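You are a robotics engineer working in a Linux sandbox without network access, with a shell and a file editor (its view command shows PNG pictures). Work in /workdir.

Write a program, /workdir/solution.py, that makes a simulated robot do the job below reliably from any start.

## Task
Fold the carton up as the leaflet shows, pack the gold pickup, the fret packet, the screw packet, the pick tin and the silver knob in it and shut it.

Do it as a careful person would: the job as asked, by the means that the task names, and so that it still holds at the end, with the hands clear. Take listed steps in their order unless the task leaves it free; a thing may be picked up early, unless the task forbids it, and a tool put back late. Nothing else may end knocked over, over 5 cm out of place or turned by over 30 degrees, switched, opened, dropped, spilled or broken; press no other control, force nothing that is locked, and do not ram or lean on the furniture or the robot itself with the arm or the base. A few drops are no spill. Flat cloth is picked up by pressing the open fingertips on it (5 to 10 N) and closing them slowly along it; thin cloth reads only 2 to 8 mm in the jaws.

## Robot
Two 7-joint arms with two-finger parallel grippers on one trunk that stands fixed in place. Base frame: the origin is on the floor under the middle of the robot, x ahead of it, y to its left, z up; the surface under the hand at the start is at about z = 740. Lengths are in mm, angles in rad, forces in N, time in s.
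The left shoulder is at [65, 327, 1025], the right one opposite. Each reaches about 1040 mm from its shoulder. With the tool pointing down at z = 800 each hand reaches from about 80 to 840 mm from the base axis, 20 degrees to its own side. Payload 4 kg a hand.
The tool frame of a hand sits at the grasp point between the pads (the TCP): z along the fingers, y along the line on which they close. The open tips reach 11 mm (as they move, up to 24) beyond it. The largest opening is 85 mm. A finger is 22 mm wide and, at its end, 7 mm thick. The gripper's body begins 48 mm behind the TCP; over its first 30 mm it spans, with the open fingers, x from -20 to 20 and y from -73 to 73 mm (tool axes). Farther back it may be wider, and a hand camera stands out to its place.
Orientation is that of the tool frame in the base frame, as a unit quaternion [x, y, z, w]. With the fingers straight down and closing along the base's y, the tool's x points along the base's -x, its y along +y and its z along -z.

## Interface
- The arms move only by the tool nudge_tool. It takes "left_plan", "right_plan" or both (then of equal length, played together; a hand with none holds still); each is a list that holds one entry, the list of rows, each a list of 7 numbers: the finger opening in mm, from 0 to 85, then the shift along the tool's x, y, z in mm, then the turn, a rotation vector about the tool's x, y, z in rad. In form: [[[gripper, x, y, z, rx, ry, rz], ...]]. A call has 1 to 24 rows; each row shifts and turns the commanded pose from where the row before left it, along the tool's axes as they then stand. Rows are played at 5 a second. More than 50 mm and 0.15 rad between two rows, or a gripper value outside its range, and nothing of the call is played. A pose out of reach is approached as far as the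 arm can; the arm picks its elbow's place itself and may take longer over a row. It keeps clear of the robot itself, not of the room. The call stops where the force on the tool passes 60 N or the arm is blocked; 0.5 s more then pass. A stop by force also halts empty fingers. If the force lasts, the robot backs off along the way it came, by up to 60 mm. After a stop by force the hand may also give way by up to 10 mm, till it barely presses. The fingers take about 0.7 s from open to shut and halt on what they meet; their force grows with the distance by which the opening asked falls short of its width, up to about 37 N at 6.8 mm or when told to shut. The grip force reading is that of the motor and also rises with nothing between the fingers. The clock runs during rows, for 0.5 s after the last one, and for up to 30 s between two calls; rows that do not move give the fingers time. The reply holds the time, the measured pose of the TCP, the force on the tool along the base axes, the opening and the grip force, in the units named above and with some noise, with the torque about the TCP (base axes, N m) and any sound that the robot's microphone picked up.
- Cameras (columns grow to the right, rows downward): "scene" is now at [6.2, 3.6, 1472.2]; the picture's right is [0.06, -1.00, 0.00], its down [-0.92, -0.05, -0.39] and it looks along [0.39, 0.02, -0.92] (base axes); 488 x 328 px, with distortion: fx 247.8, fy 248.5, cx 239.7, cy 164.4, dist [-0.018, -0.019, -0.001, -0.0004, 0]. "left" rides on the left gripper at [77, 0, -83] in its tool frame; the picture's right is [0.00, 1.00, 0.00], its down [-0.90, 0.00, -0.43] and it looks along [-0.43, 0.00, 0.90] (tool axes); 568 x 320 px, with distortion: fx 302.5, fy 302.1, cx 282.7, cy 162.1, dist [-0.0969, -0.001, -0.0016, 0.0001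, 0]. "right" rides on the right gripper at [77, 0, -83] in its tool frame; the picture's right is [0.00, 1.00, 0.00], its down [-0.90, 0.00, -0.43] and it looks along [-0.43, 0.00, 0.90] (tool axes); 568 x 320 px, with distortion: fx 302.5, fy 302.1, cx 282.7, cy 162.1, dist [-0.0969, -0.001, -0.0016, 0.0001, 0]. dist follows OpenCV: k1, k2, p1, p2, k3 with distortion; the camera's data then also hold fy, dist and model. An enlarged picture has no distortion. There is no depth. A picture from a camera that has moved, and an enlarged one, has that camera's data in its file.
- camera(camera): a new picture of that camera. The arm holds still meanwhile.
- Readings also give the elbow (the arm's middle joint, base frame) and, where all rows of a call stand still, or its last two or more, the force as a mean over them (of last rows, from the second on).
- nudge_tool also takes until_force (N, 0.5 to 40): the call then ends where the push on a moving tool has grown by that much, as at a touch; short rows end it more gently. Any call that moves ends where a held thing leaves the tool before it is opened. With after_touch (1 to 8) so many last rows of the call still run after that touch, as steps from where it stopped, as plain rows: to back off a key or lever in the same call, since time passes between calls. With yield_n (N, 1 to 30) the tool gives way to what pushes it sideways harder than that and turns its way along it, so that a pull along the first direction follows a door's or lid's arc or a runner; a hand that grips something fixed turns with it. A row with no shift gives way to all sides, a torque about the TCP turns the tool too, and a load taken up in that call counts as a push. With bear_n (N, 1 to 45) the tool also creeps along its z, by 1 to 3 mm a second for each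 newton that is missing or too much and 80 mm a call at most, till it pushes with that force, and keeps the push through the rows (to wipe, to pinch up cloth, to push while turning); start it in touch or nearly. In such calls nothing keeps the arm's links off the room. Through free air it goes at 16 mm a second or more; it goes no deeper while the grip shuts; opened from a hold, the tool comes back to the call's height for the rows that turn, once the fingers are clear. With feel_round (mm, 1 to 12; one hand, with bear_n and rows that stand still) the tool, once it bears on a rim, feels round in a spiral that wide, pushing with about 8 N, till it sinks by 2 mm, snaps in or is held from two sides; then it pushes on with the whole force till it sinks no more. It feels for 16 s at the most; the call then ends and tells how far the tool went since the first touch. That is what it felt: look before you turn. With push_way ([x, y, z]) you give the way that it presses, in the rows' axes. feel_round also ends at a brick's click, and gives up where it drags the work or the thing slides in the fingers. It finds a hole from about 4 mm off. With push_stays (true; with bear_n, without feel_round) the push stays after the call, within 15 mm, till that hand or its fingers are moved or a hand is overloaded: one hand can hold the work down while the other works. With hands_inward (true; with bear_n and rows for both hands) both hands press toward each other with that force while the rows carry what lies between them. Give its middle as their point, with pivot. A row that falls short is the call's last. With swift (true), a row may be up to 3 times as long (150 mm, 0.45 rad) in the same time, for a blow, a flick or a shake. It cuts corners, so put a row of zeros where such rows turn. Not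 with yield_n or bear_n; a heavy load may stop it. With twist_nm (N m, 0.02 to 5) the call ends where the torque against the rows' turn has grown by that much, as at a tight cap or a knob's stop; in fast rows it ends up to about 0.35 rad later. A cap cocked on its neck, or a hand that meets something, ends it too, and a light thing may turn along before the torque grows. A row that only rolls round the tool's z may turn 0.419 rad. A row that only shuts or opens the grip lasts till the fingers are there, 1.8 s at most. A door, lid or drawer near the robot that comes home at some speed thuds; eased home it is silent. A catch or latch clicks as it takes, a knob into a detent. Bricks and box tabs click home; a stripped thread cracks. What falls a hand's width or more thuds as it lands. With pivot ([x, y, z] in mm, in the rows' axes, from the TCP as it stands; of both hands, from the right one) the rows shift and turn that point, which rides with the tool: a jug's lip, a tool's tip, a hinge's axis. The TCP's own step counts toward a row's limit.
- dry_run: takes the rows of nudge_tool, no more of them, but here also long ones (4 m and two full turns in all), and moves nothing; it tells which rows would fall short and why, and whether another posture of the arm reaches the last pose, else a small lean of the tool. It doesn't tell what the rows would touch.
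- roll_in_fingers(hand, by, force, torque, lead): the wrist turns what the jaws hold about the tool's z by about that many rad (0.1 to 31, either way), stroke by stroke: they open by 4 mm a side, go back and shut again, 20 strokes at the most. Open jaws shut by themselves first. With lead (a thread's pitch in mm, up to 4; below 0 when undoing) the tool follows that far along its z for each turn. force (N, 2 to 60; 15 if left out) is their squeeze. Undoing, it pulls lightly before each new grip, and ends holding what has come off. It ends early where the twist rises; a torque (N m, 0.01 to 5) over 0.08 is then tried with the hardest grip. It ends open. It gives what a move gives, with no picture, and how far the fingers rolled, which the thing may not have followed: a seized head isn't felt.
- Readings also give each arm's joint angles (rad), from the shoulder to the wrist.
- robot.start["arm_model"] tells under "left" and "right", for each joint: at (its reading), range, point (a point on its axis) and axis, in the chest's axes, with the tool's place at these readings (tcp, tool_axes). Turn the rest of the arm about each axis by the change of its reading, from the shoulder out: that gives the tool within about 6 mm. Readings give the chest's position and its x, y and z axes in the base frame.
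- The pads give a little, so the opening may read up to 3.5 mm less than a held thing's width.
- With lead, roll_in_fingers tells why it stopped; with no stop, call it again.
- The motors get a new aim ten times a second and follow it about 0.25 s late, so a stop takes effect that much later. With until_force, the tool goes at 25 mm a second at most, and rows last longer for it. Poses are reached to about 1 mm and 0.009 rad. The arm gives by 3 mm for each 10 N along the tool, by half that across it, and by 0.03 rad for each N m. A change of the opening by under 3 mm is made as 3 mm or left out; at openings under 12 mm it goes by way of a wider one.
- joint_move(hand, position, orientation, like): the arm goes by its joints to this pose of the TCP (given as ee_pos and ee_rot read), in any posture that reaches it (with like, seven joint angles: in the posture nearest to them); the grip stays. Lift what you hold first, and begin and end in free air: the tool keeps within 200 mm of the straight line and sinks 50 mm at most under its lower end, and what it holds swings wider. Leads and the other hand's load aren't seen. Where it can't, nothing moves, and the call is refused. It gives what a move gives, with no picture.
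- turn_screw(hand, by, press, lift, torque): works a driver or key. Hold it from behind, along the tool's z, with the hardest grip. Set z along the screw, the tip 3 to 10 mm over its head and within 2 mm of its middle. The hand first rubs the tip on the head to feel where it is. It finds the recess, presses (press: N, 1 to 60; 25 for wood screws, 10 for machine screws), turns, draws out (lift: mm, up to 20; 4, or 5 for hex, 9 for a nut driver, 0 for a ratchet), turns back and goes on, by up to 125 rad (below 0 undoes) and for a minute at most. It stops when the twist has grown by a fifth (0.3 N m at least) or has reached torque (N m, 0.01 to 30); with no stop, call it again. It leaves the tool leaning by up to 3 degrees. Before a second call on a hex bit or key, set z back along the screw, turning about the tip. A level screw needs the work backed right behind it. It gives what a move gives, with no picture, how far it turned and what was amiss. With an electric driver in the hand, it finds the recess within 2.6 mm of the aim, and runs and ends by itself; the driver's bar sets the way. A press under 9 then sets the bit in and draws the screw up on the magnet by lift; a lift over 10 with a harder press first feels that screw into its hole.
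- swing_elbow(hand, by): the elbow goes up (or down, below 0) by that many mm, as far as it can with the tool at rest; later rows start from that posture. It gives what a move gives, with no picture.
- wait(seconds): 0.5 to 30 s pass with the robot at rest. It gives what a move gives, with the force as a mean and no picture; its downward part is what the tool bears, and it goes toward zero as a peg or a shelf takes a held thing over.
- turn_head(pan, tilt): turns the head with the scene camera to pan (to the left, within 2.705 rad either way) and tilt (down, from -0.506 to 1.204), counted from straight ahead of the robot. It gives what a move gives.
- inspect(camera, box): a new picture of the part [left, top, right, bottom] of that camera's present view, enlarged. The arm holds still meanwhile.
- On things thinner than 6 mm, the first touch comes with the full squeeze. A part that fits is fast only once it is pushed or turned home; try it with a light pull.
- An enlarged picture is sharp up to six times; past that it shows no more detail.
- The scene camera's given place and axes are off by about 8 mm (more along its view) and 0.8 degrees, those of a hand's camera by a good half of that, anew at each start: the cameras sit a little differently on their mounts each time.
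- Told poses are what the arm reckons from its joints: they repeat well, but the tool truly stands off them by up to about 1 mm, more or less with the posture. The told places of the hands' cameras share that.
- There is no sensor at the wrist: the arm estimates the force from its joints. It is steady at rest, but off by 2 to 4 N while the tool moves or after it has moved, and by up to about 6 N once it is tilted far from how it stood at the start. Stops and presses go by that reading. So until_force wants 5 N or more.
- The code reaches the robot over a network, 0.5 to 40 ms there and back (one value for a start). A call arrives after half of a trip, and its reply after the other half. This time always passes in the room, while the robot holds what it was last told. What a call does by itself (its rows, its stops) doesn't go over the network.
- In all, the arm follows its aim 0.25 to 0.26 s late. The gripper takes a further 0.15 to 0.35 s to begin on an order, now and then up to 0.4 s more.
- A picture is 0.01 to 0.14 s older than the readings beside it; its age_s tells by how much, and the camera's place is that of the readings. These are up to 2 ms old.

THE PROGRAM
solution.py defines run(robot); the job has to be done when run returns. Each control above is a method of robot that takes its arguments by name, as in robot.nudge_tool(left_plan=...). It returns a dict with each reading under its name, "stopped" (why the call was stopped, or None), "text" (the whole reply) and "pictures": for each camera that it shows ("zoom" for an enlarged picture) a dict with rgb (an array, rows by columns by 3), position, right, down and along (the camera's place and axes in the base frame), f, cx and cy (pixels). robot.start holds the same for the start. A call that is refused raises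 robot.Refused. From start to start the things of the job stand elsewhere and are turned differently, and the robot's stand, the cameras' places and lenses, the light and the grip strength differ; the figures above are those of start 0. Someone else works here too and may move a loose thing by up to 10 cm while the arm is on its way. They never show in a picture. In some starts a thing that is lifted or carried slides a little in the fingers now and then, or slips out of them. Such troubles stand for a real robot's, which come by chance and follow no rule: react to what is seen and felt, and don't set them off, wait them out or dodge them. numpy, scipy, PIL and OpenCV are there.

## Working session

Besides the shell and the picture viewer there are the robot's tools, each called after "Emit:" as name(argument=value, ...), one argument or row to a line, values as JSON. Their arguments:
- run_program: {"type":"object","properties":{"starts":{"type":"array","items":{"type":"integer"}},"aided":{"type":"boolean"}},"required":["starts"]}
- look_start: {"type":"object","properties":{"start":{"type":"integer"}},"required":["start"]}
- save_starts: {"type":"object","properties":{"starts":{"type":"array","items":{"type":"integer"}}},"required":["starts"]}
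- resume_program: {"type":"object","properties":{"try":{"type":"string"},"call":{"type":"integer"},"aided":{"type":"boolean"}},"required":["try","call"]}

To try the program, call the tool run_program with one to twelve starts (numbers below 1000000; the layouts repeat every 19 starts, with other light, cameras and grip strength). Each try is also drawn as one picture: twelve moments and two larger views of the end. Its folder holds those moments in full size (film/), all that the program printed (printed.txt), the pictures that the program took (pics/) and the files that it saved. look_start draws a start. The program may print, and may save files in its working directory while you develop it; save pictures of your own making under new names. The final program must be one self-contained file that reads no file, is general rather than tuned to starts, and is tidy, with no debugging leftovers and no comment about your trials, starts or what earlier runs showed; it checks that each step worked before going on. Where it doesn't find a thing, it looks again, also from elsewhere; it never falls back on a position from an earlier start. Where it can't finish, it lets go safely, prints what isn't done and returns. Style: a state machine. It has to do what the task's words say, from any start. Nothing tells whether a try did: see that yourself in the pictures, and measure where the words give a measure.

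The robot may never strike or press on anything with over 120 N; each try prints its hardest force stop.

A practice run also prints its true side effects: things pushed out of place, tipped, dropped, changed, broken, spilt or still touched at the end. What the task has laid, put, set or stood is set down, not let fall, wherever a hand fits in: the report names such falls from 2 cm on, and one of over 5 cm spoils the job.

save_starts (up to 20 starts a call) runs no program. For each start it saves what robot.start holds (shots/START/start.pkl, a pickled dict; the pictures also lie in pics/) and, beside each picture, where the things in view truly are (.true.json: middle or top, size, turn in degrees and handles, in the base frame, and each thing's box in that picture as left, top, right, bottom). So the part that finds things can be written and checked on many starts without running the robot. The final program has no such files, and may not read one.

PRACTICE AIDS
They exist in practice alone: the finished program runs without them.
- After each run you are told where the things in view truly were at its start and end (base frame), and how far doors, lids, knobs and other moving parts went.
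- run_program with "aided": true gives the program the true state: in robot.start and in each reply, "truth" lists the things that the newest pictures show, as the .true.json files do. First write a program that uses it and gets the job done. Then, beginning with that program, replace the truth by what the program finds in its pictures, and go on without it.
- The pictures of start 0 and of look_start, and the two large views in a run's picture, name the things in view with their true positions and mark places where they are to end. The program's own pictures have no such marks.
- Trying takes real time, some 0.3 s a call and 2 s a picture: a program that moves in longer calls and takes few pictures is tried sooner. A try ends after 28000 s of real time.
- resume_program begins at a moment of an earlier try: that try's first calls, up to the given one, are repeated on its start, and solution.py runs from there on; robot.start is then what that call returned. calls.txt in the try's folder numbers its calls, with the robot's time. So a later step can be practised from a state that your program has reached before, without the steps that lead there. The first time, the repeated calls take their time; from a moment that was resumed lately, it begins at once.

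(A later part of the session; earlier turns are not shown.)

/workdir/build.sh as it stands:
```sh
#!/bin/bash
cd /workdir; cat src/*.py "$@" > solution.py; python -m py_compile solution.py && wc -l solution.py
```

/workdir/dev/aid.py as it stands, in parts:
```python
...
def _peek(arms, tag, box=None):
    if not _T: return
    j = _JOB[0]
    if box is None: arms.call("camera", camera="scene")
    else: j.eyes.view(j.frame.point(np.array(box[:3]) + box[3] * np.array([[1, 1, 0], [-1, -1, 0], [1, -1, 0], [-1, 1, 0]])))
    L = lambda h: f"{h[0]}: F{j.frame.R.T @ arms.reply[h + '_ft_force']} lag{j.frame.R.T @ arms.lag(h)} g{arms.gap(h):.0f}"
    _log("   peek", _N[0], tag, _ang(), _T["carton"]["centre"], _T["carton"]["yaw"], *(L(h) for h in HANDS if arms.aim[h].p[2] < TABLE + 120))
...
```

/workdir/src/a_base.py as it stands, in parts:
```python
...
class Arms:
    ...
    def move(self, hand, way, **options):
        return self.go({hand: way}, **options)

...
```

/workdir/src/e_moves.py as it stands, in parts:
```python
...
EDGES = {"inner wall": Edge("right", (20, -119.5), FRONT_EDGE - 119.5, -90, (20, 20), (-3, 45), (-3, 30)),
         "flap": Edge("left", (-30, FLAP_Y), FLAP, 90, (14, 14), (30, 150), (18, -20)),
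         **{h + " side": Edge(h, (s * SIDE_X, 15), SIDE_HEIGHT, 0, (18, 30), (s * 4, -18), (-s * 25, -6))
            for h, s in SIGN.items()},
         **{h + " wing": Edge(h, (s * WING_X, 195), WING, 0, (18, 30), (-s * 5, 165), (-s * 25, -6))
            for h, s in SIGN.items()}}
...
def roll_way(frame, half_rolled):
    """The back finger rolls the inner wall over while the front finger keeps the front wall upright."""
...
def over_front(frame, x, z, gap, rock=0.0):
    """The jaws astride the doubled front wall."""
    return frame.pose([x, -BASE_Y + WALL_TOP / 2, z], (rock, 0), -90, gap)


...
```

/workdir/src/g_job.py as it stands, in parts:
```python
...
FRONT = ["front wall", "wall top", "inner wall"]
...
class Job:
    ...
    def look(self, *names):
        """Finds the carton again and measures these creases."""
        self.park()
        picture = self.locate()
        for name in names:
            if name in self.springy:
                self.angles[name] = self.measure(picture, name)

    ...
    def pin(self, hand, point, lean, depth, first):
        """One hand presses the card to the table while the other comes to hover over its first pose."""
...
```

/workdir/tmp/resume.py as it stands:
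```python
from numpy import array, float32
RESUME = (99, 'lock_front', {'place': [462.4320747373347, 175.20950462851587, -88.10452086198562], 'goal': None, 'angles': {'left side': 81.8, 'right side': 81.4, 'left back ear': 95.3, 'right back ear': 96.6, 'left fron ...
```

```bash
cd /workdir; cat dev/res.py; ls dev; ls dev/x*.py | tail -2 | xargs tail -n 30; sed -n 88,102p runs/045_start9/calls.txt | cut -c1-200
```

```text
"""res.py <run dir> <call> [extra dev files] -> solution.py resuming at that state"""
import sys,pickle,json,os,subprocess,numpy as np
d,n=sys.argv[1],int(sys.argv[2]); S=None
if os.path.exists(d+'/states.pkl'):
    f=open(d+'/states.pkl','rb')
    while True:
        try: r=pickle.load(f)
        except EOFError: break
        if r[0]==n: S=r
else:
    R=[json.loads(l) for l in open(d+'/rec.jsonl')]; cams={}
    for r in R:
        if r['n']<=n+3: cams[r['kw']['camera']]=(r['mount'],r['green'])
    cams['right']=(next((r['mount'] for r in R if r['kw']['camera']=='right' and any(r['mount'])),[0]*6),cams['right'][1])
    r=[r for r in R if r['n']<=n][-1]; name=[l.split()[1] for l in open(d+'/log.txt') if f' call {n} ' in l][-1]
    S=(n,name,dict(place=r['place'],goal=None,angles=r['angles'],springy=r['springy'],packed={},cams=cams,gaps={}))
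np.set_printoptions(precision=6)
open('/workdir/tmp/resume.py','w').write('from numpy import array, float32\nRESUME = '+repr(S)+'\n')
subprocess.run(['/workdir/build.sh','dev/aid.py','tmp/resume.py',*sys.argv[3:]]); print(S[1],{k:round(v) for k,v in S[2]['angles'].items()})
aid.py
chk.py
clear.py
col.py
e1.py
e10.py
e11.py
e12.py
e13.py
e14.py
e15.py
e16.py
e17.py
e18.py
e19.py
e2.py
e20.py
e21.py
e3.py
e4.py
e5.py
e6.py
e7.py
e8.py
e9.py
kin.py
lib0.py
lib1.py
mock.py
mock2.py
mock3.py
mont.py
opt.py
paths.py
rect.py
res.py
s1.py
t1.py
t2.py
t3.py
t4.py
t5.py
t6.py
top.py
x1.py
x2.py
x3.py
==> dev/x2.py <==
def _restore(robot):
    robot.start = robot.wait(seconds=0.5)
    j = Job(robot); _JOB[:] = [j, "x"]; j.frame = Frame(400., 151.9, -68.9); return j, None
RESUME = 1
def _main(j, state):
    go = Arms.go
    def g2(self, ways, **k):
        n = len(ways["left"])
        for a, b in [(0, 5)] + [(i, i + 4) for i in range(5, n, 4)]:
            go(self, {h: w[a:b] for h, w in ways.items()}); r = self.reply
            _log(b, *(f"{h[0]} F{np.round(r[h + '_ft_force'])} lag{self.lag(h)} q{np.degrees(r[h + '_joint angles']).round()}" for h in HANDS))
    Arms.go = g2
    j.drag_blank(np.array([453.5, 160.8, -86.7]))

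==> dev/x3.py <==
def run(robot):
    print(robot.start["text"][:1500])
    robot.camera(camera="scene"); robot.camera(camera="left")
88 196.3 s wait
89 198.4 s nudge_tool
90 202.3 s nudge_tool
91 202.3 s inspect
92 202.4 s inspect
93 207.5 s nudge_tool
94 208.7 s nudge_tool
95 210.4 s nudge_tool
96 216.7 s nudge_tool
97 217.6 s nudge_tool
98 219.1 s nudge_tool
99 220.2 s nudge_tool
100 222.9 s nudge_tool
101 224.4 s nudge_tool
102 227.8 s nudge_tool
```

```bash
cd /workdir; awk '/== crease_lid/{f=1} f' runs/045_start5/log.txt | grep -v "route\|fit " | cut -c1-210 | head -120
```

```text
== crease_lid call 158 t=327
      left back ear: seen None true 96
      right back ear: seen None true 95
== crease_lid call 167 t=354
      left back ear: seen None true 96
      right back ear: seen None true 95
      left wing: seen None true 96
== crease_lid call 176 t=377
      left back ear: seen None true 96
      right back ear: seen None true 95
      left wing: seen None true 96
      right wing: seen None true None
== crease_lid call 184 t=394
      left back ear: seen None true 96
      right back ear: seen None true 95
      left wing: seen None true 96
      right wing: seen None true None
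      flap: seen None true None
== raise_lid call 186 t=398
   joints 192 raise_lid:1478 left [-44.  42. -86. 145. 102.  63.  64.]
== raise_lid call 196 t=432
      back wall: seen None true None
      lid: seen None true None
== pack call 198 t=435
   items screw 1.00 [-0.1  0.7] | pick 1.00 [1.8 0.2] | silver 0.97 [-0.5  1.1] | gold 0.95 [-0.   0.2] | fret 0.90 [0.6 0.4]
   pick gold pickup [293.   -4.8  73. ] yaw -107 (0, 0) 37 63
   items pick 1.00 [ 0.4 -0.7] | gold 0.95 [0.8 0. ]
   moved gold pickup [293.0, -5.0, 751.0] -> [406.0, 273.0, 754.0] tilt 0
   items gold 0.85 [2.6 1. ]
== pack call 215 t=461
   items screw 1.00 [-0.6  0.8] | pick 1.00 [ 1.8 -0.3] | silver 0.95 [-0.7  0.7] | fret 0.91 [0.6 0.2]
   pick silver knob [493.3 -21.3   0. ] yaw -105 (0, 0) 19 45
   items silver 0.85 [0.1 0.4] | screw 0.78 [0.1 0.1] | gold 0.61 [ 127.1 -417.2]
   moved silver knob [494.0, -22.0, 750.0] -> [357.0, 266.0, 753.0] tilt 0
   items gold 0.85 [1.7 1. ]
== pack call 232 t=489
   items screw 1.00 [-0.6  1.3] | pick 1.00 [1.8 0.2] | fret 0.88 [ 1.2 -0.1] | silver 0.71 [  13.7 -707.7]
   pick pick tin [387.8 -66.8   0. ] yaw -150 (0, 0) 44 70
   items pick 1.00 [ 0.1 -0.3] | fret 0.83 [-1.2 -1.1]
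   moved pick tin [386.0, -67.0, 748.0] -> [422.0, 161.0, 751.0] tilt 0
   items pick 0.94 [ 2.3 -0.6] | gold 0.85 [2.3 1. ]
== pack call 249 t=517
   items screw 1.00 [-0.1  0.7] | fret 0.90 [ 1.  -0.2] | silver 0.72 [  13.7 -707.7]
   pick screw packet [ 510.9 -141.3   29. ] yaw -151 (0, 0) 36 62
   items screw 0.98 [-0.1 -0.1]
   moved screw packet [511.0, -142.0, 750.0] -> [368.0, 159.0, 753.0] tilt 0
   items screw 0.85 [ 1.3 -1.1] | gold 0.85 [2.3 0.9] | pick 0.82 [ 2.9 -1.3]
== pack call 266 t=546
   items fret 0.91 [0.5 0.6]
   items screw 0.88 [ 1.8 -0.8] | gold 0.85 [2.9 1.3] | pick 0.84 [ 3.6 -0.4]
   pick fret packet [429.5   9.6 120. ] yaw -240 (0, 0) 30 56
   items 
   HITCH the fret packet is no longer where it was seen
== pack call 277 t=565
   items fret 0.90 [0.4 0.3] | silver 0.56 [  12.9 -707.7]
   pick fret packet [429.4   9.3 120. ] yaw -240 (0, 0) 30 56
   items 
   HITCH the fret packet is no longer where it was seen
== pack call 286 t=578
   items fret 0.89 [0.7 0.3]
   items screw 0.87 [ 1.9 -0.8] | gold 0.85 [2.3 1.2] | pick 0.82 [ 3.  -0.6]
   pick fret packet [429.7   9.3 120. ] yaw -240 (0, 0) 30 56
   items 
   HITCH the fret packet is no longer where it was seen
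== pack call 297 t=597
   items fret 0.89 [ 0.3 -0.2]
   items screw 0.85 [ 1.2 -0.6] | gold 0.84 [2.3 1.4] | pick 0.79 [ 2.5 -0.4]
   pick fret packet [429.3   8.8 122. ] yaw -238 (0, 0) 30 56
   items 
   HITCH the fret packet is no longer where it was seen
== pack call 308 t=616
   items fret 0.91 [0.5 0.2] | silver 0.57 [  13.5 -707.7]
   pick fret packet [429.5   9.2 120. ] yaw -240 (0, 0) 30 56
   items 
   HITCH the fret packet is no longer where it was seen
== pack call 317 t=629
   items fret 0.89 [1.5 0.6] | silver 0.57 [  13.5 -707.5]
   pick fret packet [430.5   9.6 119. ] yaw -241 (0, 0) 30 56
   items 
   HITCH the fret packet is no longer where it was seen
== pack call 326 t=644
   items fret 0.90 [0.5 0.3]
   items screw 0.85 [ 2.1 -0.9] | gold 0.85 [2.  1.2] | pick 0.81 [ 3.1 -0.7]
   pick fret packet [429.5   9.3 120. ] yaw -240 (0, 0) 30 56
   items 
   HITCH the fret packet is no longer where it was seen
== pack call 337 t=662
   items fret 0.89 [-0.6 -0.5]
   items gold 0.85 [2.7 1.4] | screw 0.83 [ 2.1 -1.5] | pick 0.80 [ 2.5 -0.7]
   pick fret packet [428.4   8.5 120. ] yaw -240 (0, 0) 30 56
   items fret 0.62 [-0.5  0.6]
   moved fret packet [429.0, 9.0, 749.0] -> [408.0, 219.0, 752.0] tilt 0
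   items screw 0.88 [ 1.8 -0.9] | gold 0.85 [2.2 1.1] | fret 0.84 [0.9 0.3] | pick 0.78 [ 3.  -1.2]
== pack call 356 t=700
   items silver 0.60 [  12.8 -707.7]
   pick silver knob [ 369.8 -441.7    0. ] yaw -165 (0, -15) 19 45
   items silver 0.64 [  12.5 -710.6]
   HITCH the silver knob isn't in the jaws
== pack call 369 t=721
   items 
   items gold 0.84 [2.2 1.3] | screw 0.84 [ 2.  -0.9] | fret 0.83 [1.4 0. ] | pick 0.77 [ 3.1 -0.8]
== pack call 379 t=731
   items 
   items fret 0.87 [1.1 0. ] | screw 0.86 [ 2.2 -0.9] | gold 0.85 [2.4 1.4] | pick 0.81 [ 2.9 -0.9]
== pack call 389 t=744
   items 
   items screw 0.89 [ 1.3 -0.4] | gold 0.85 [2.1 0.9] | fret 0.85 [ 1.  -0.2] | pick 0.80 [ 2.7 -0.9]
== pack call 399 t=757
   items 
   items screw 0.86 [ 1.3 -1. ] | fret 0.86 [1.4 0. ] | gold 0.84 [2.2 1.1] | pick 0.81 [ 3.  -0.7]
== pack call 409 t=769
   items 
   items gold 0.85 [2.2 1.7] | screw 0.85 [ 1.8 -0.8] | fret 0.82 [ 1.9 -0. ] | pick 0.79 [ 3.2 -1. ]
== pack call 419 t=781
   items 
   items fret 0.88 [ 2.3 -0. ] | gold 0.86 [3.  1.3] | screw 0.84 [ 2.1 -0.9] | pick 0.77 [ 3.4 -1.2]
   peek 429 end BW=44 FW=89 IW=95 LBE=96 LS=90 RBE=95 RS=90 WT=84 [393.0, 216.0, 741.0] -89.0
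```

```bash
cd /workdir; ls runs/045_start5/pics | tail -120 | tr '\n' ' '; cat dev/mont.py; cat dev/rect.py | head -30; python - <<'E'
import json
for l in open('runs/045_start5/rec.jsonl'):
    r=json.loads(l)
    if r['kw']['camera']=='right': print(r['n'],end=' ')
E
```

```text
375_zoom.json 375_zoom.png 376_zoom.json 376_zoom.png 379_right.json 379_right.png 381_right.json 381_right.png 384_zoom.json 384_zoom.png 385_zoom.json 385_zoom.png 386_zoom.json 386_zoom.png 387_zoom.json 387_zoom.png 388_zoom.json 388_zoom.png 390_right.json 390_right.png 392_right.json 392_right.png 402_right.json 402_right.png 404_zoom.json 404_zoom.png 405_zoom.json 405_zoom.png 406_zoom.json 406_zoom.png 407_zoom.json 407_zoom.png 408_zoom.json 408_zoom.png 410_right.json 410_right.png 417_zoom.json 417_zoom.png 418_zoom.json 418_zoom.png 419_zoom.json 419_zoom.png 420_zoom.json 420_zoom.png 421_zoom.json 421_zoom.png 423_right.json 423_right.png 426_scene.json 426_scene.png 428_zoom.json 428_zoom.png 429_zoom.json 429_zoom.png 430_zoom.json 430_zoom.png 431_zoom.json 431_zoom.png 432_zoom.json 432_zoom.png 434_right.json 434_right.png 436_scene.json 436_scene.png 438_zoom.json 438_zoom.png 439_zoom.json 439_zoom.png 440_zoom.json 440_zoom.png 441_zoom.json 441_zoom.png 442_zoom.json 442_zoom.png 444_right.json 444_right.png 446_scene.json 446_scene.png 448_zoom.json 448_zoom.png 449_zoom.json 449_zoom.png 450_zoom.json 450_zoom.png 451_zoom.json 451_zoom.png 452_zoom.json 452_zoom.png 454_right.json 454_right.png 456_scene.json 456_scene.png 458_zoom.json 458_zoom.png 459_zoom.json 459_zoom.png 460_zoom.json 460_zoom.png 461_zoom.json 461_zoom.png 462_zoom.json 462_zoom.png 464_right.json 464_right.png 466_scene.json 466_scene.png 468_zoom.json 468_zoom.png 469_zoom.json 469_zoom.png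 470_zoom.json 470_zoom.png 471_zoom.json 471_zoom.png 472_zoom.json 472_zoom.png 474_right.json 474_right.png 476_scene.json 476_scene.png import sys,glob
from PIL import Image, ImageDraw
def mont(fs,out,cols=3,scale=1.0):
    ims=[Image.open(f).convert('RGB') for f in fs]
    ims=[i.resize((int(i.width*scale),int(i.height*scale)),Image.LANCZOS) if scale!=1 else i for i in ims]
    w=max(i.width for i in ims); h=max(i.height for i in ims)
    W=Image.new('RGB',(w*min(cols,len(ims)),h*((len(ims)+cols-1)//cols)))
    for k,(im,f) in enumerate(zip(ims,fs)):
        ImageDraw.Draw(im).text((3,3),f.split('/')[-1][:-4],fill=(255,255,0))
        W.paste(im,(k%cols*w,k//cols*h))
    W.save(out)
if __name__=='__main__':
    run=sys.argv[1]
    d=sorted(glob.glob('/workdir/runs/*'))[-1] if run=='last' else sorted(glob.glob(f'/workdir/runs/{run}*'))[-1]
    pats=sys.argv[2].split(',')
    fs=sorted(set(f for p in pats for f in glob.glob(f'{d}/pics/{p}.png')))
    cols=int(sys.argv[3]) if len(sys.argv)>3 else 3
    sc=float(sys.argv[4]) if len(sys.argv)>4 else 1
    if len(sys.argv)>5:
        a,b=sys.argv[5].split(':'); fs=fs[int(a) if a else None:int(b) if b else None]
    mont(fs,'/workdir/tmp/m.png',cols,sc); print(d,len(fs))
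import json,numpy as np,cv2
from PIL import Image
def load(f):
    p=json.load(open(f+'.json')); p={k:(np.array(v) if isinstance(v,list) else v) for k,v in p.items()}
    p['rgb']=np.array(Image.open(f+'.png').convert('RGB')); return p
def project(p,P):
    d=P-p['position']; z=d@p['along']; x=d@p['right']/z; y=d@p['down']/z
    if 'dist' in p:
        k1,k2,p1,p2,k3=p['dist']; r=x*x+y*y; k=1+r*(k1+r*(k2+r*k3))
        x,y=x*k+2*p1*x*y+p2*(r+2*x*x),y*k+p1*(r+2*y*y)+2*p2*x*y
        x=np.where(r>2,1e3,x)
    return np.stack([p['cx']+p['f']*x,p['cy']+p.get('fy',p['f'])*y],-1)
def rect(p,c,yaw,x0,x1,y0,y1,s=3,z=743):
    X,Y=np.meshgrid(np.arange(x0,x1,1/s),np.arange(y1,y0,-1/s)); a=np.radians(yaw)
    P=np.stack([c[0]+X*np.cos(a)-Y*np.sin(a),c[1]+X*np.sin(a)+Y*np.cos(a),0*X+z],-1)
    uv=project(p,P).astype(np.float32)
    return cv2.remap(p['rgb'],uv[...,0],uv[...,1],cv2.INTER_CUBIC)
def grid(im,x0,x1,y0,y1,s,st=20):
    im=im.copy(); o=im.copy()
    for x in range(int(np.ceil(x0/st))*st,x1,st):
        u=int((x-x0)*s); cv2.line(o,(u,0),(u,im.shape[0]),(0,0,255),1); cv2.putText(im,str(x),(u+1,10),0,0.35,(255,255,255)); cv2.putText(o,str(x),(u+1,10),0,0.35,(255,255,255))
    for y in range(int(np.ceil(y0/st))*st,y1,st):
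        v=int((y1-y)*s); cv2.line(o,(0,v),(im.shape[1],v),(0,0,255),1); cv2.putText(im,str(y),(0,v-1),0,0.35,(255,255,255)); cv2.putText(o,str(y),(0,v-1),0,0.35,(255,255,255))
    return cv2.addWeighted(im,0.7,o,0.3,0)
14 70 72 74 206 215 223 232 240 249 257 266 274 276 285 294 296 305 307 316 325 334 336 345 347 356 364 377 387 397 407 417 427 
```

```bash
cd /workdir; ls runs/045_start5/pics/*.png | wc -l; wc -l runs/045_start5/rec.jsonl; ls runs/045_start5/pics/*right.png | xargs -n1 basename | tr '\n' ' '; ls runs/045_start5/pics | head -20 | tr '\n' ' '; echo; head -c 1500 runs/045_start5/rec.jsonl; ls runs/045_start5
```

```text
204
201 runs/045_start5/rec.jsonl
000_right.png 017_right.png 087_right.png 090_right.png 092_right.png 243_right.png 253_right.png 262_right.png 271_right.png 280_right.png 289_right.png 298_right.png 307_right.png 316_right.png 318_right.png 327_right.png 337_right.png 339_right.png 348_right.png 350_right.png 360_right.png 369_right.png 379_right.png 381_right.png 390_right.png 392_right.png 402_right.png 410_right.png 423_right.png 434_right.png 444_right.png 454_right.png 464_right.png 474_right.png 000_left.json 000_left.png 000_right.json 000_right.png 000_scene.json 000_scene.png 008_scene.json 008_scene.png 009_zoom.json 009_zoom.png 010_zoom.json 010_zoom.png 011_zoom.json 011_zoom.png 012_zoom.json 012_zoom.png 013_zoom.json 013_zoom.png 014_zoom.json 014_zoom.png 
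{"n": 6, "call": "camera", "kw": {"camera": "scene"}, "state": ["survey"], "truth": [{"name": "carton", "centre": [376.0, 245.0, 741.0], "size": [203.0, 138.0, 3.0], "yaw": -118.0, "tilt": 0, "foot_top_z": [740.0, 743.0]}, {"name": "gold pickup", "centre": [333.0, 66.0, 751.0], "size": [37.0, 69.0, 23.0], "yaw": -108.0, "tilt": 0, "foot_top_z": [740.0, 763.0]}, {"name": "carton inside", "top": [378.0, 244.0, 743.0], "size": [176.0, 101.0], "yaw": -118.0}, {"name": "fret packet", "centre": [429.0, 9.0, 749.0], "size": [70.0, 30.0, 18.0], "yaw": 30.0, "tilt": 0, "foot_top_z": [740.0, 758.0]}, {"name": "screw packet", "centre": [511.0, -142.0, 750.0], "size": [50.0, 36.0, 20.0], "yaw": -62.0, "tilt": 0, "foot_top_z": [740.0, 760.0]}, {"name": "pick tin", "centre": [386.0, -67.0, 748.0], "size": [44.0, 44.0, 17.0], "yaw": 120.0, "tilt": 0, "foot_top_z": [740.0, 757.0]}, {"name": "silver knob", "centre": [494.0, -22.0, 750.0], "size": [19.0, 19.0, 20.0], "yaw": 71.0, "tilt": 0, "foot_top_z": [740.0, 760.0]}, {"name": "black tone knob", "centre": [370.0, -443.0, 748.0], "size": [25.0, 25.0, 16.0], "yaw": -90.0, "tilt": 0, "foot_top_z": [740.0, 755.0]}, {"name": "amber volume knob", "centre": [370.0, -387.0, 748.0], "size": [25.0, 25.0, 16.0], "yaw": -90.0, "tilt": 0, "foot_top_z": [740.0, 755.0]}, {"name": "carton left front ear", "centre": [350.0, 400.0, 741.0], "handles": [[326.0, 402.0, 741.0]], "moves": "turns", "axis": [0.46, 0.89, 0.0], "pivot": [377.0, 387.0, 741.0], "now": calls.txt
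film
film.png
log.txt
pics
printed.txt
rec.jsonl
solution.py
states.pkl
```

```bash
cd /workdir; python dev/mont.py 045_start5 '280_right,316_right,402_right,410_right,423_right,271_right' 2 1.5
```

```text
/workdir/runs/045_start5 6
```

View /workdir/tmp/m.png

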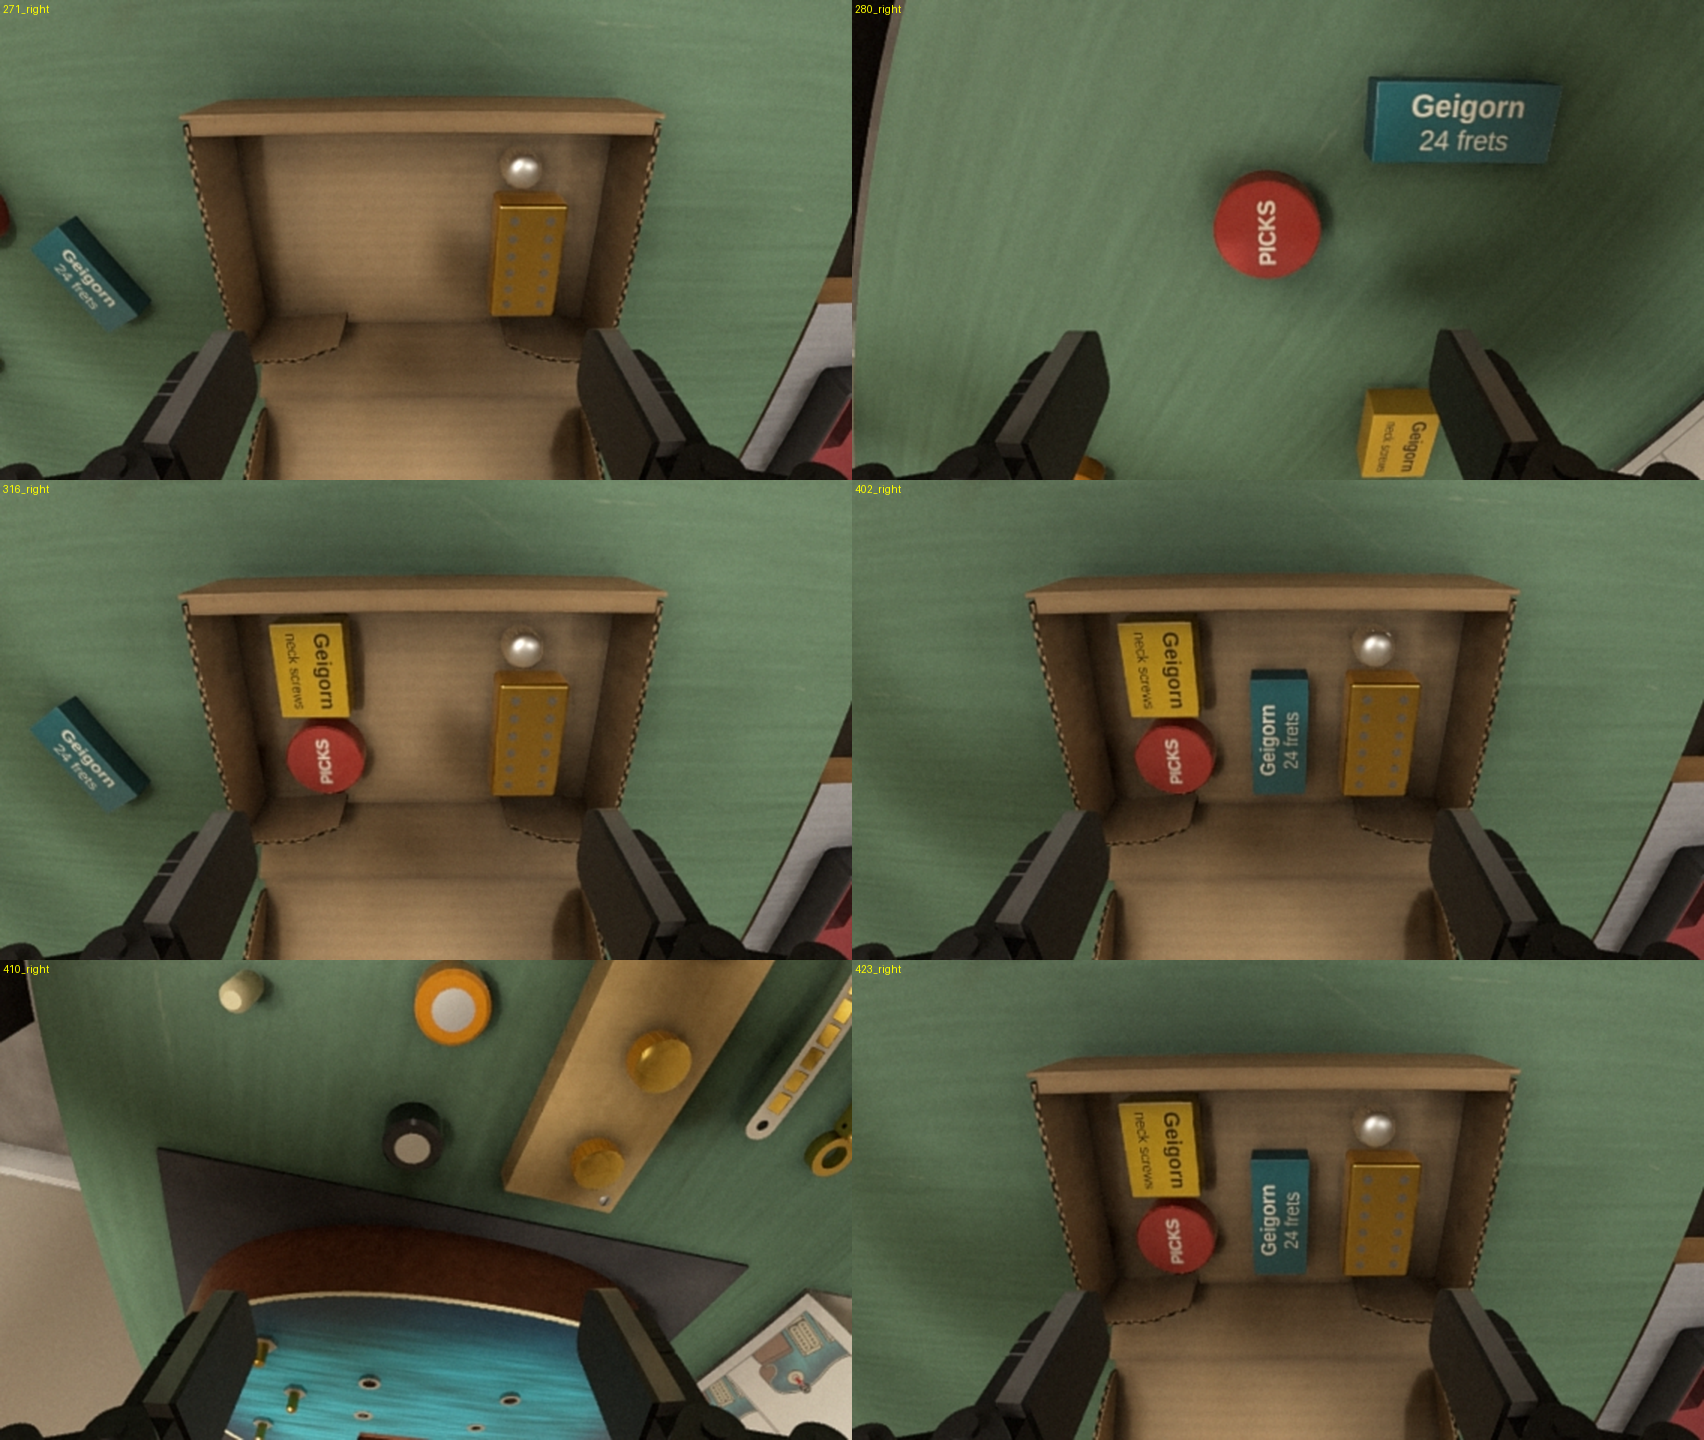

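```bash
cd /workdir; python dev/mont.py 045_start5 '327_right,392_right,262_right,253_right' 2 1.2
```

```text
/workdir/runs/045_start5 4
```

View /workdir/tmp/m.png

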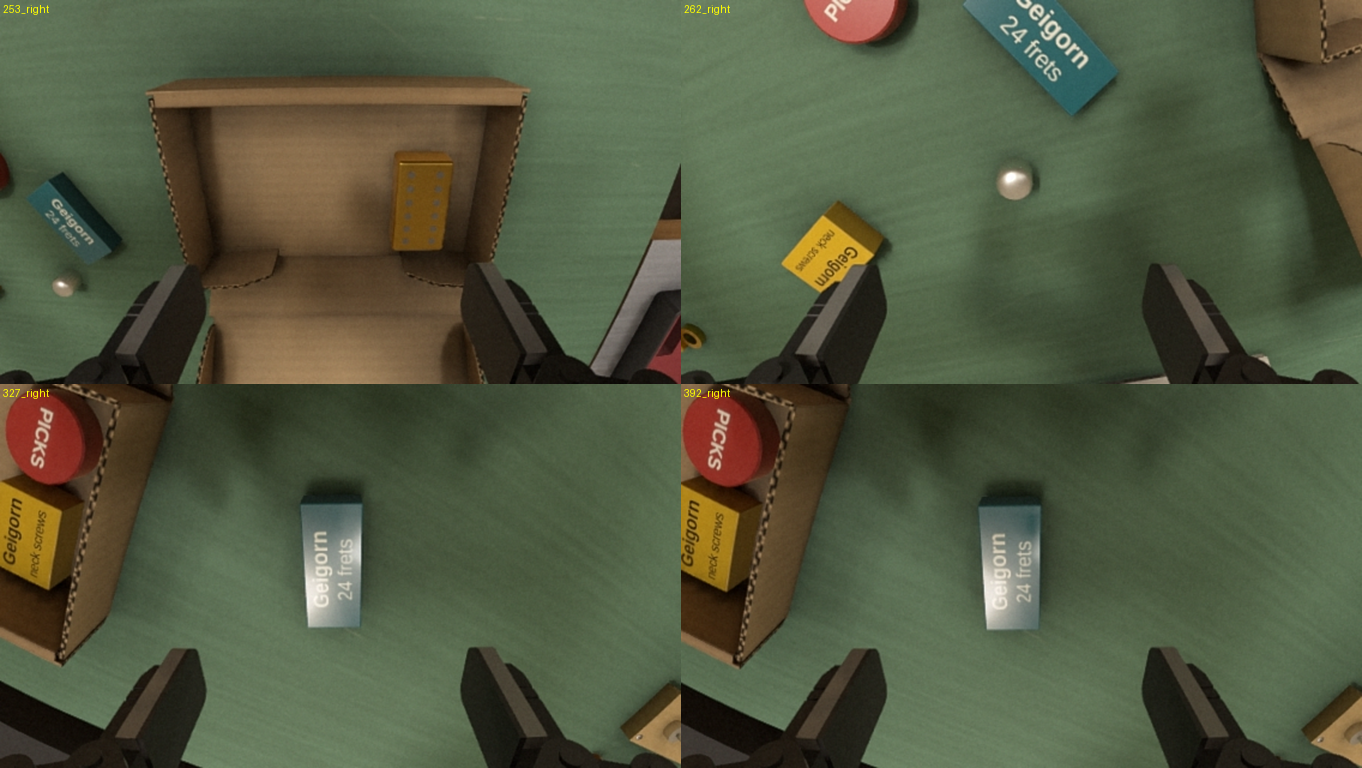

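```bash
cd /workdir; cat > dev/x4.py <<'E'
def _main(j, state):
    j.look(*FRONT)
    frame, arms, edge = j.frame, j.arms, EDGES["inner wall"]
    way = roll_way(frame, False)
    j.pin("left", edge.pin, edge.pin_lean, 14, way[0])
    arms.move("right", way[:2])
    B = (0, -69, 30, 130)
    for a, b in ((2, 8), (8, 12), (12, 14), (14, 16), (16, 18), (18, 20), (20, 22), (22, 24)):
        arms.move("right", way[a:b], step=12); _peek(arms, f"w{b}", B)
    arms.move("right", [over_front(frame, 20, 9, 0)] * 6); _peek(arms, "pinch", B)
    arms.move("right", [over_front(frame, 20, 10, 30)] * 4); _peek(arms, "open", B)
    arms.move("right", [over_front(frame, 20, 80, 30)]); _peek(arms, "up", B)
E
python dev/res.py runs/045_start9 91 dev/x4.py
```

```text
1681 solution.py
lock_front {'left side': 82, 'right side': 81, 'left back ear': 96, 'right back ear': 95, 'left front ear': 78, 'right front ear': 78, 'front wall': 47, 'wall top': 20, 'inner wall': 9}
```

Emit:
resume_program(
  try="045_start9",
  call=91,
  aided=true,
)

```text
start 9: the program ran to its end; ended at 227 s after 28 calls; force stops 0; side effects: spares is still touched; picture: runs/046_start9/film.png
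truly, at the start (base frame, mm): carton middle [400.0, 131.0, 741.0], turned -69.0 degrees; gold pickup middle [499.0, -292.0, 751.0], turned 4.0 degrees; carton inside top [402.0, 132.0, 743.0], turned -69.0 degrees; fret packet middle [347.0, -146.0, 749.0], turned -157.0 degrees; screw packet middle [484.0, -117.0, 750.0], turned -26.0 degrees; pick tin middle [348.0, -243.0, 748.0], turned 36.0 degrees; silver knob middle [512.0, -184.0, 750.0], turned -5.0 degrees; carton back wall middle [487.0, 165.0, 741.0], turned to -0.0 degrees (shut 90.0, open 0.0); carton right back ear middle [531.0, 48.0, 741.0], turned to 0.0 degrees (shut 90.0, open 0.0); carton lid middle [569.0, 196.0, 741.0], turned to -0.0 degrees (shut 90.0, open 0.0); carton right lid wing middle [612.0, 90.0, 741.0], turned to 0.0 degrees (shut 90.0, open 0.0); carton right side middle [445.0, 15.0, 741.0], turned to 0.0 degrees (shut 90.0, open 0.0); carton lid flap middle [646.0, 226.0, 741.0], turned to 0.0 degrees (shut 90.0, open 0.0); carton left back ear middle [442.0, 281.0, 741.0], turned to 0.0 degrees (shut 90.0, open 0.0); carton left lid wing middle [530.0, 304.0, 741.0], turned to 0.0 degrees (shut 90.0, open 0.0); thumbwheel post middle [440.0, -394.0, 760.0], turned -90.0 degrees
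truly, at the end (base frame, mm): carton middle [457.0, 143.0, 741.0], turned -87.0 degrees; gold pickup middle [499.0, -292.0, 751.0], turned 4.0 degrees; carton inside top [459.0, 143.0, 743.0], turned -87.0 degrees; fret packet middle [347.0, -146.0, 749.0], turned -157.0 degrees; screw packet middle [484.0, -117.0, 750.0], turned -26.0 degrees; pick tin middle [348.0, -243.0, 748.0], turned 36.0 degrees; silver knob middle [512.0, -184.0, 750.0], turned -5.0 degrees; carton back wall middle [550.0, 148.0, 742.0], turned to 0.3 degrees (shut 90.0, open 0.0); carton inner wall middle [380.0, 139.0, 795.0], turned to 60.0 degrees (shut 90.0, open 0.0); carton wall top middle [359.0, 138.0, 782.0], turned to 42.8 degrees (shut 90.0, open 0.0); carton left back ear middle [516.0, 223.0, 766.0], turned to 95.8 degrees (shut 90.0, open 0.0); carton right back ear middle [525.0, 70.0, 767.0], turned to 94.8 degrees (shut 90.0, open 0.0); carton front wall middle [373.0, 139.0, 760.0], turned to 51.2 degrees (shut 90.0, open 0.0); carton right front ear middle [393.0, 65.0, 767.0], turned to 83.9 degrees (shut 90.0, open 0.0); carton left side middle [452.0, 246.0, 765.0], turned to 86.8 degrees (shut 90.0, open 0.0); carton right side middle [463.0, 40.0, 765.0], turned to 85.8 degrees (shut 90.0, open 0.0)
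truly, parts that move: carton back wall turns from 90 (shut) to 0 (open) degrees: -0 at the start, -0 to 0.3 on the way, 0.3 at the end; carton right back ear turns from 90 (shut) to 0 (open) degrees: 0 at the start, -23 to 161.5 on the way, 94.8 at the end; carton lid turns from 90 (shut) to 0 (open) degrees: -0 at the start, -0.2 to -0 on the way, -0.1 at the end; carton right lid wing turns from 90 (shut) to 0 (open) degrees: 0 at the start, 0 to 0 on the way, 0 at the end; carton right side turns from 90 (shut) to 0 (open) degrees: 0 at the start, 0 to 144.3 on the way, 85.8 at the end; carton lid flap turns from 90 (shut) to 0 (open) degrees: 0 at the start, 0 to 0 on the way, 0 at the end; carton left back ear turns from 90 (shut) to 0 (open) degrees: 0 at the start, -27.7 to 163.6 on the way, 95.8 at the end; carton left lid wing turns from 90 (shut) to 0 (open) degrees: 0 at the start, 0 to 0 on the way, 0 at the end
65s FW=51 IW=60 LBE=96 LS=87 RBE=95 RFE=84 RS=86 WT=43 {}
```

```bash
cd /workdir; cat runs/046_start9/log.txt | cut -c1-230; python dev/mont.py 046 '*zoom' 4 0.85 1:13
```

```text
   fit [454.3 143.9 -86.9] share 1.00 err [-2.7  0.9  0.1] tilt 0 | IW=9 LBE=96 LFE=78 LS=79 RBE=95 RFE=78 RS=79
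      front wall: seen None true 47
      wall top: seen None true None
      inner wall: seen None true 9
   peek 97 w8 FW=75 IW=10 LBE=96 LFE=86 LS=78 RBE=95 RFE=86 WT=30 [457.0, 143.0, 741.0] -87.0 l: F[-2.4 -5.1 23.5] lag[ 0.8 -0.1 12.7] g0 r: F[-1.1 -0.1  0.7] lag[-0.2 -1.8 -0.9] g50
   peek 99 w12 FW=92 IW=22 LBE=96 LFE=98 LS=80 RBE=95 RFE=98 WT=41 [457.0, 143.0, 741.0] -87.0 l: F[-2.4 -4.8 23.4] lag[ 0.9  0.  12.7] g0 r: F[ 0.8 -2.3  4.2] lag[-0.5 -2.4  1.6] g45
   peek 101 w14 FW=91 IW=38 LBE=96 LFE=98 LS=81 RBE=95 RFE=98 WT=45 [457.0, 143.0, 741.0] -87.0 l: F[-2.4 -4.9 23.4] lag[ 1.  -0.  12.7] g0 r: F[ 1.3 -1.9  6.9] lag[-0.6 -1.1  2.4] g45
   peek 103 w16 FW=91 IW=48 LBE=96 LFE=97 RBE=95 RFE=97 RS=82 WT=45 [457.0, 143.0, 741.0] -87.0 l: F[-2.4 -4.7 23.2] lag[ 1.  -0.  12.7] g0 r: F[ 0.7 -1.1 10. ] lag[-0.6 -0.8  5.1] g45
   peek 105 w18 FW=91 IW=60 LBE=96 LFE=94 RBE=95 RFE=94 RS=85 WT=56 [457.0, 143.0, 741.0] -87.0 l: F[-2.4 -4.9 23.4] lag[ 1.   0.1 12.7] g0 r: F[0.2 1.8 6.4] lag[-0.8 -0.2  2. ] g37
   peek 107 w20 FW=87 IW=68 LBE=96 LFE=89 RBE=95 RFE=89 RS=86 WT=64 [457.0, 143.0, 741.0] -87.0 l: F[-2.2 -4.7 23.3] lag[ 1.   0.1 12.7] g0 r: F[-0.2  3.4  5.3] lag[-0.6  1.   2.5] g28
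   STOP 108 _main:1678 stopped in row 2 (right hand): the held thing left the tool; the commanded pose is now the measured one
   peek 110 w22 FW=88 IW=78 LBE=96 LFE=89 RBE=95 RFE=89 RS=88 WT=77 [457.0, 143.0, 741.0] -87.0 l: F[-1.7 -4.4 26.6] lag[ 0.8  0.3 12.5] g0 r: F[-0.5  4.2  1.7] lag[-0.1  1.7  1.2] g23
   peek 112 w24 FW=88 IW=81 LBE=96 LFE=90 RBE=95 RFE=90 RS=89 WT=82 [457.0, 143.0, 741.0] -87.0 l: F[-1.5 -4.6 26.3] lag[ 0.7  0.3 12.5] g0 r: F[0.5 3.2 2.3] lag[-0.5  0.9  1.7] g23
   peek 114 pinch FW=90 IW=111 LBE=96 LFE=90 RBE=95 RFE=90 RS=89 WT=70 [457.0, 143.0, 741.0] -87.0 l: F[-1.5 -4.1 26. ] lag[ 0.9  0.2 12.5] g0 r: F[-0.9  6.1  3.8] lag[-0.4  2.1  2.1] g9
   peek 116 open FW=89 IW=99 LBE=96 LFE=90 RBE=95 RFE=90 RS=89 WT=69 [457.0, 143.0, 741.0] -87.0 l: F[-1.5 -4.2 26. ] lag[ 0.9  0.2 12.5] g0 r: F[-0.1  3.1  2. ] lag[-0.3  0.3  0.4] g30
   peek 118 up FW=51 IW=60 LBE=96 LFE=85 LS=87 RBE=95 RFE=84 WT=43 [457.0, 143.0, 741.0] -87.0 l: F[-1.3 -3.4 25.5] lag[ 1.   0.5 12.5] g0 r: F[-1.2  1.1 -0.7] lag[-0.2 -0.8  0.4] g30
   peek 119 end FW=51 IW=60 LBE=96 LS=87 RBE=95 RFE=84 RS=86 WT=43 [457.0, 143.0, 741.0] -87.0 l: F[-1.3 -3.4 25.5] lag[ 1.   0.5 12.5] g0 r: F[-1.2  1.1 -0.7] lag[-0.2 -0.8  0.4] g30
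/workdir/runs/046_start9 12
```

View /workdir/tmp/m.png

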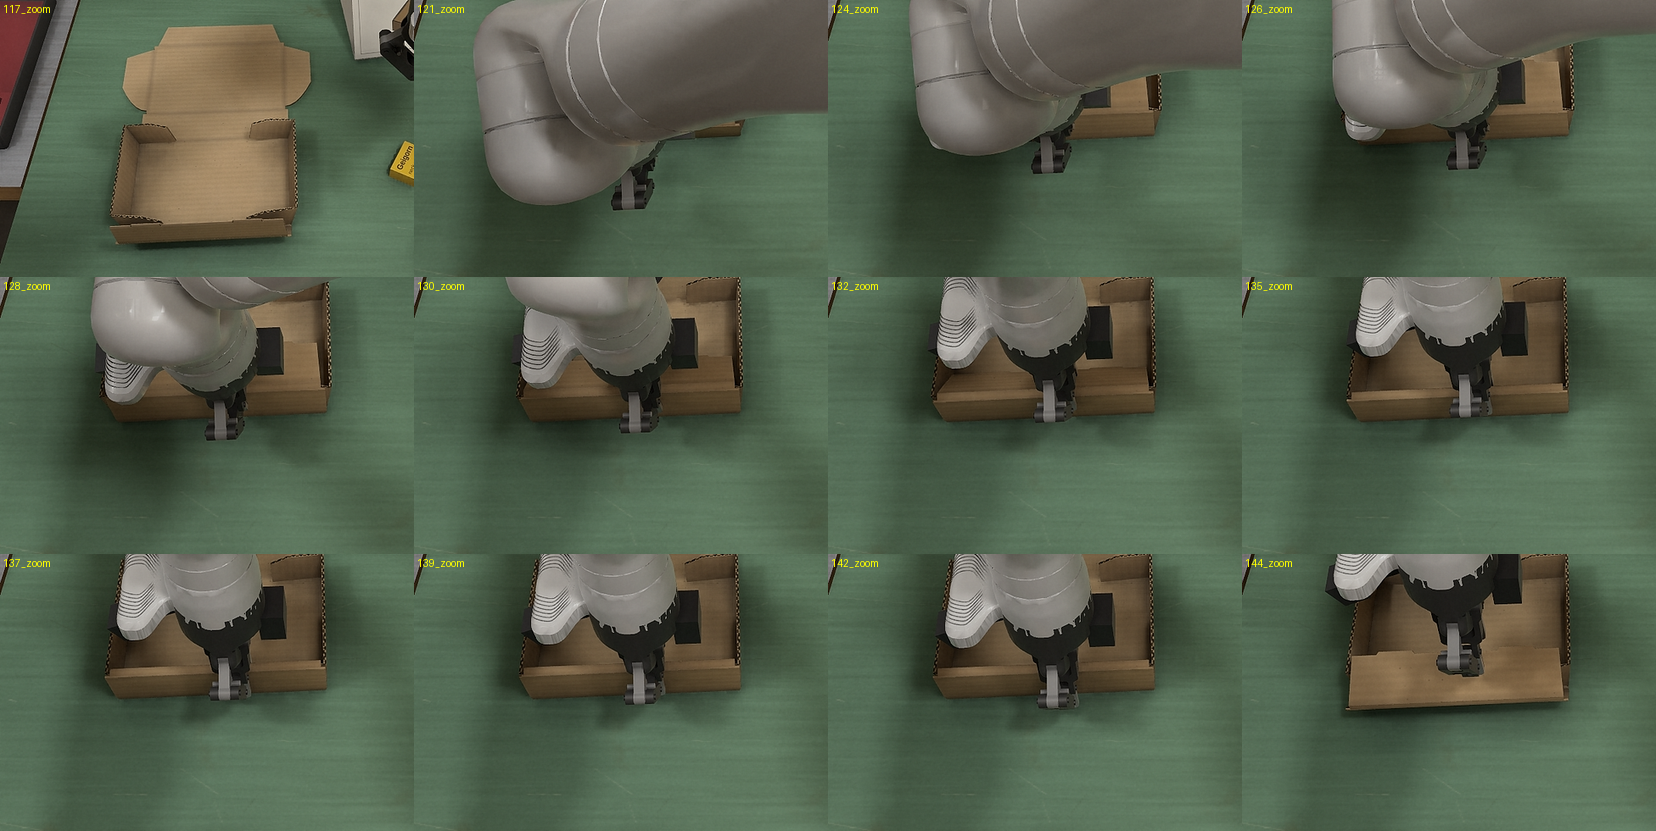

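View /workdir/runs/046_start9/film.png

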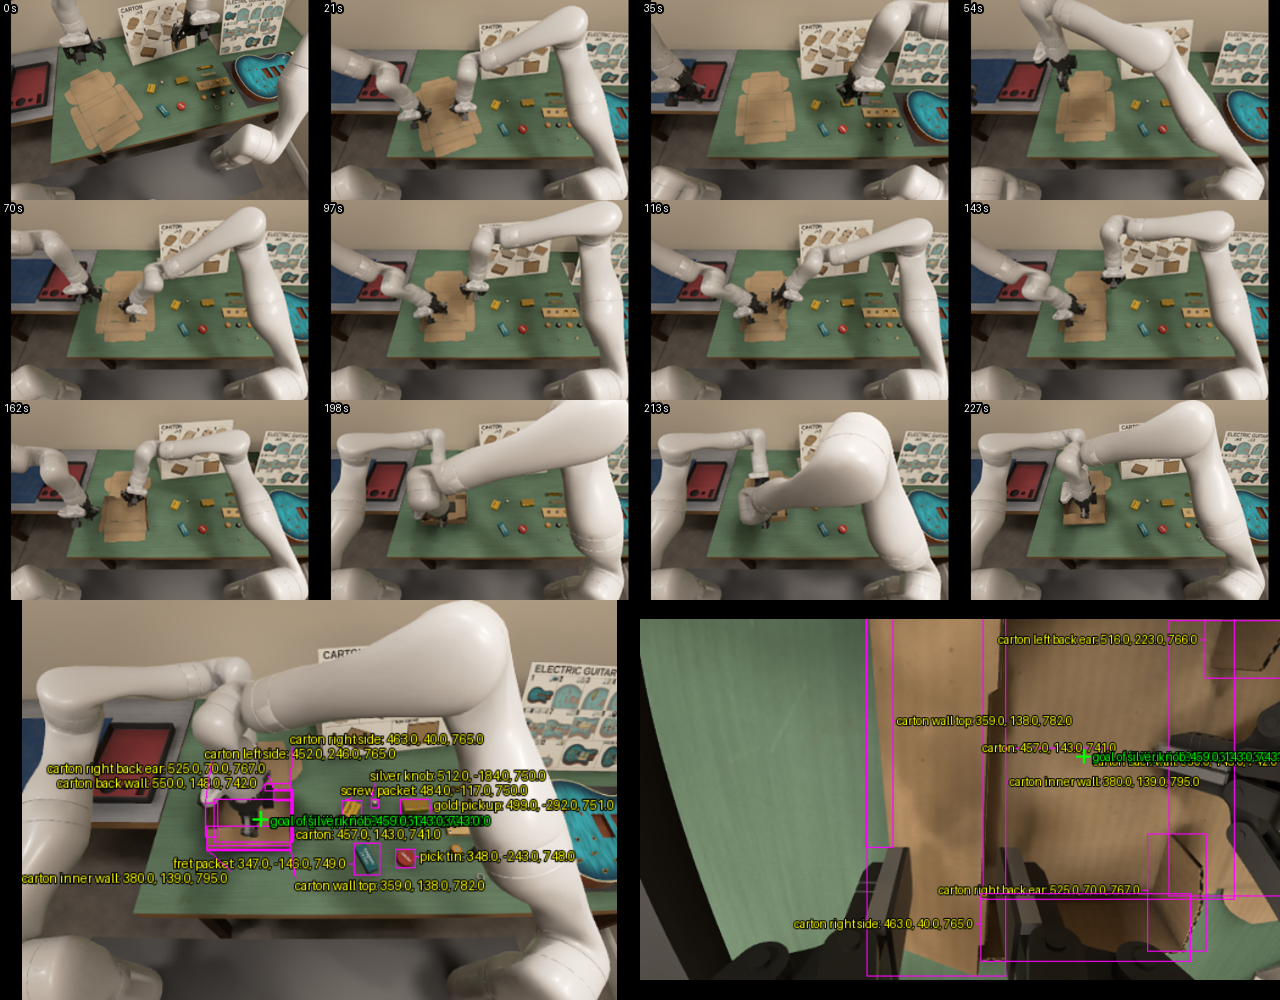

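```bash
cd /workdir; cat > dev/x4.py <<'E'
def _main(j, state):
    j.look(*FRONT)
    frame, arms, edge = j.frame, j.arms, EDGES["inner wall"]
    way = roll_way(frame, False)
    j.pin("left", edge.pin, edge.pin_lean, 14, way[0])
    arms.move("right", way[:2])
    B = None
    arms.move("right", way[2:], step=12); _peek(arms, f"rolled", B)
    arms.move("right", [over_front(frame, 20, 9, 0)] * 6); _peek(arms, "pinch", B)
    for z in (6, 3, 0, -3):
        arms.move("right", [over_front(frame, 20, z, 0)] * 3); _peek(arms, f"down {z}", B)
    arms.move("right", [over_front(frame, 20, 6, 30)] * 4); _peek(arms, "open", B)
    arms.move("right", [over_front(frame, 20, 80, 30)]); _peek(arms, "up", B)
E
python dev/res.py runs/045_start9 91 dev/x4.py
```

```text
1682 solution.py
lock_front {'left side': 82, 'right side': 81, 'left back ear': 96, 'right back ear': 95, 'left front ear': 78, 'right front ear': 78, 'front wall': 47, 'wall top': 20, 'inner wall': 9}
```

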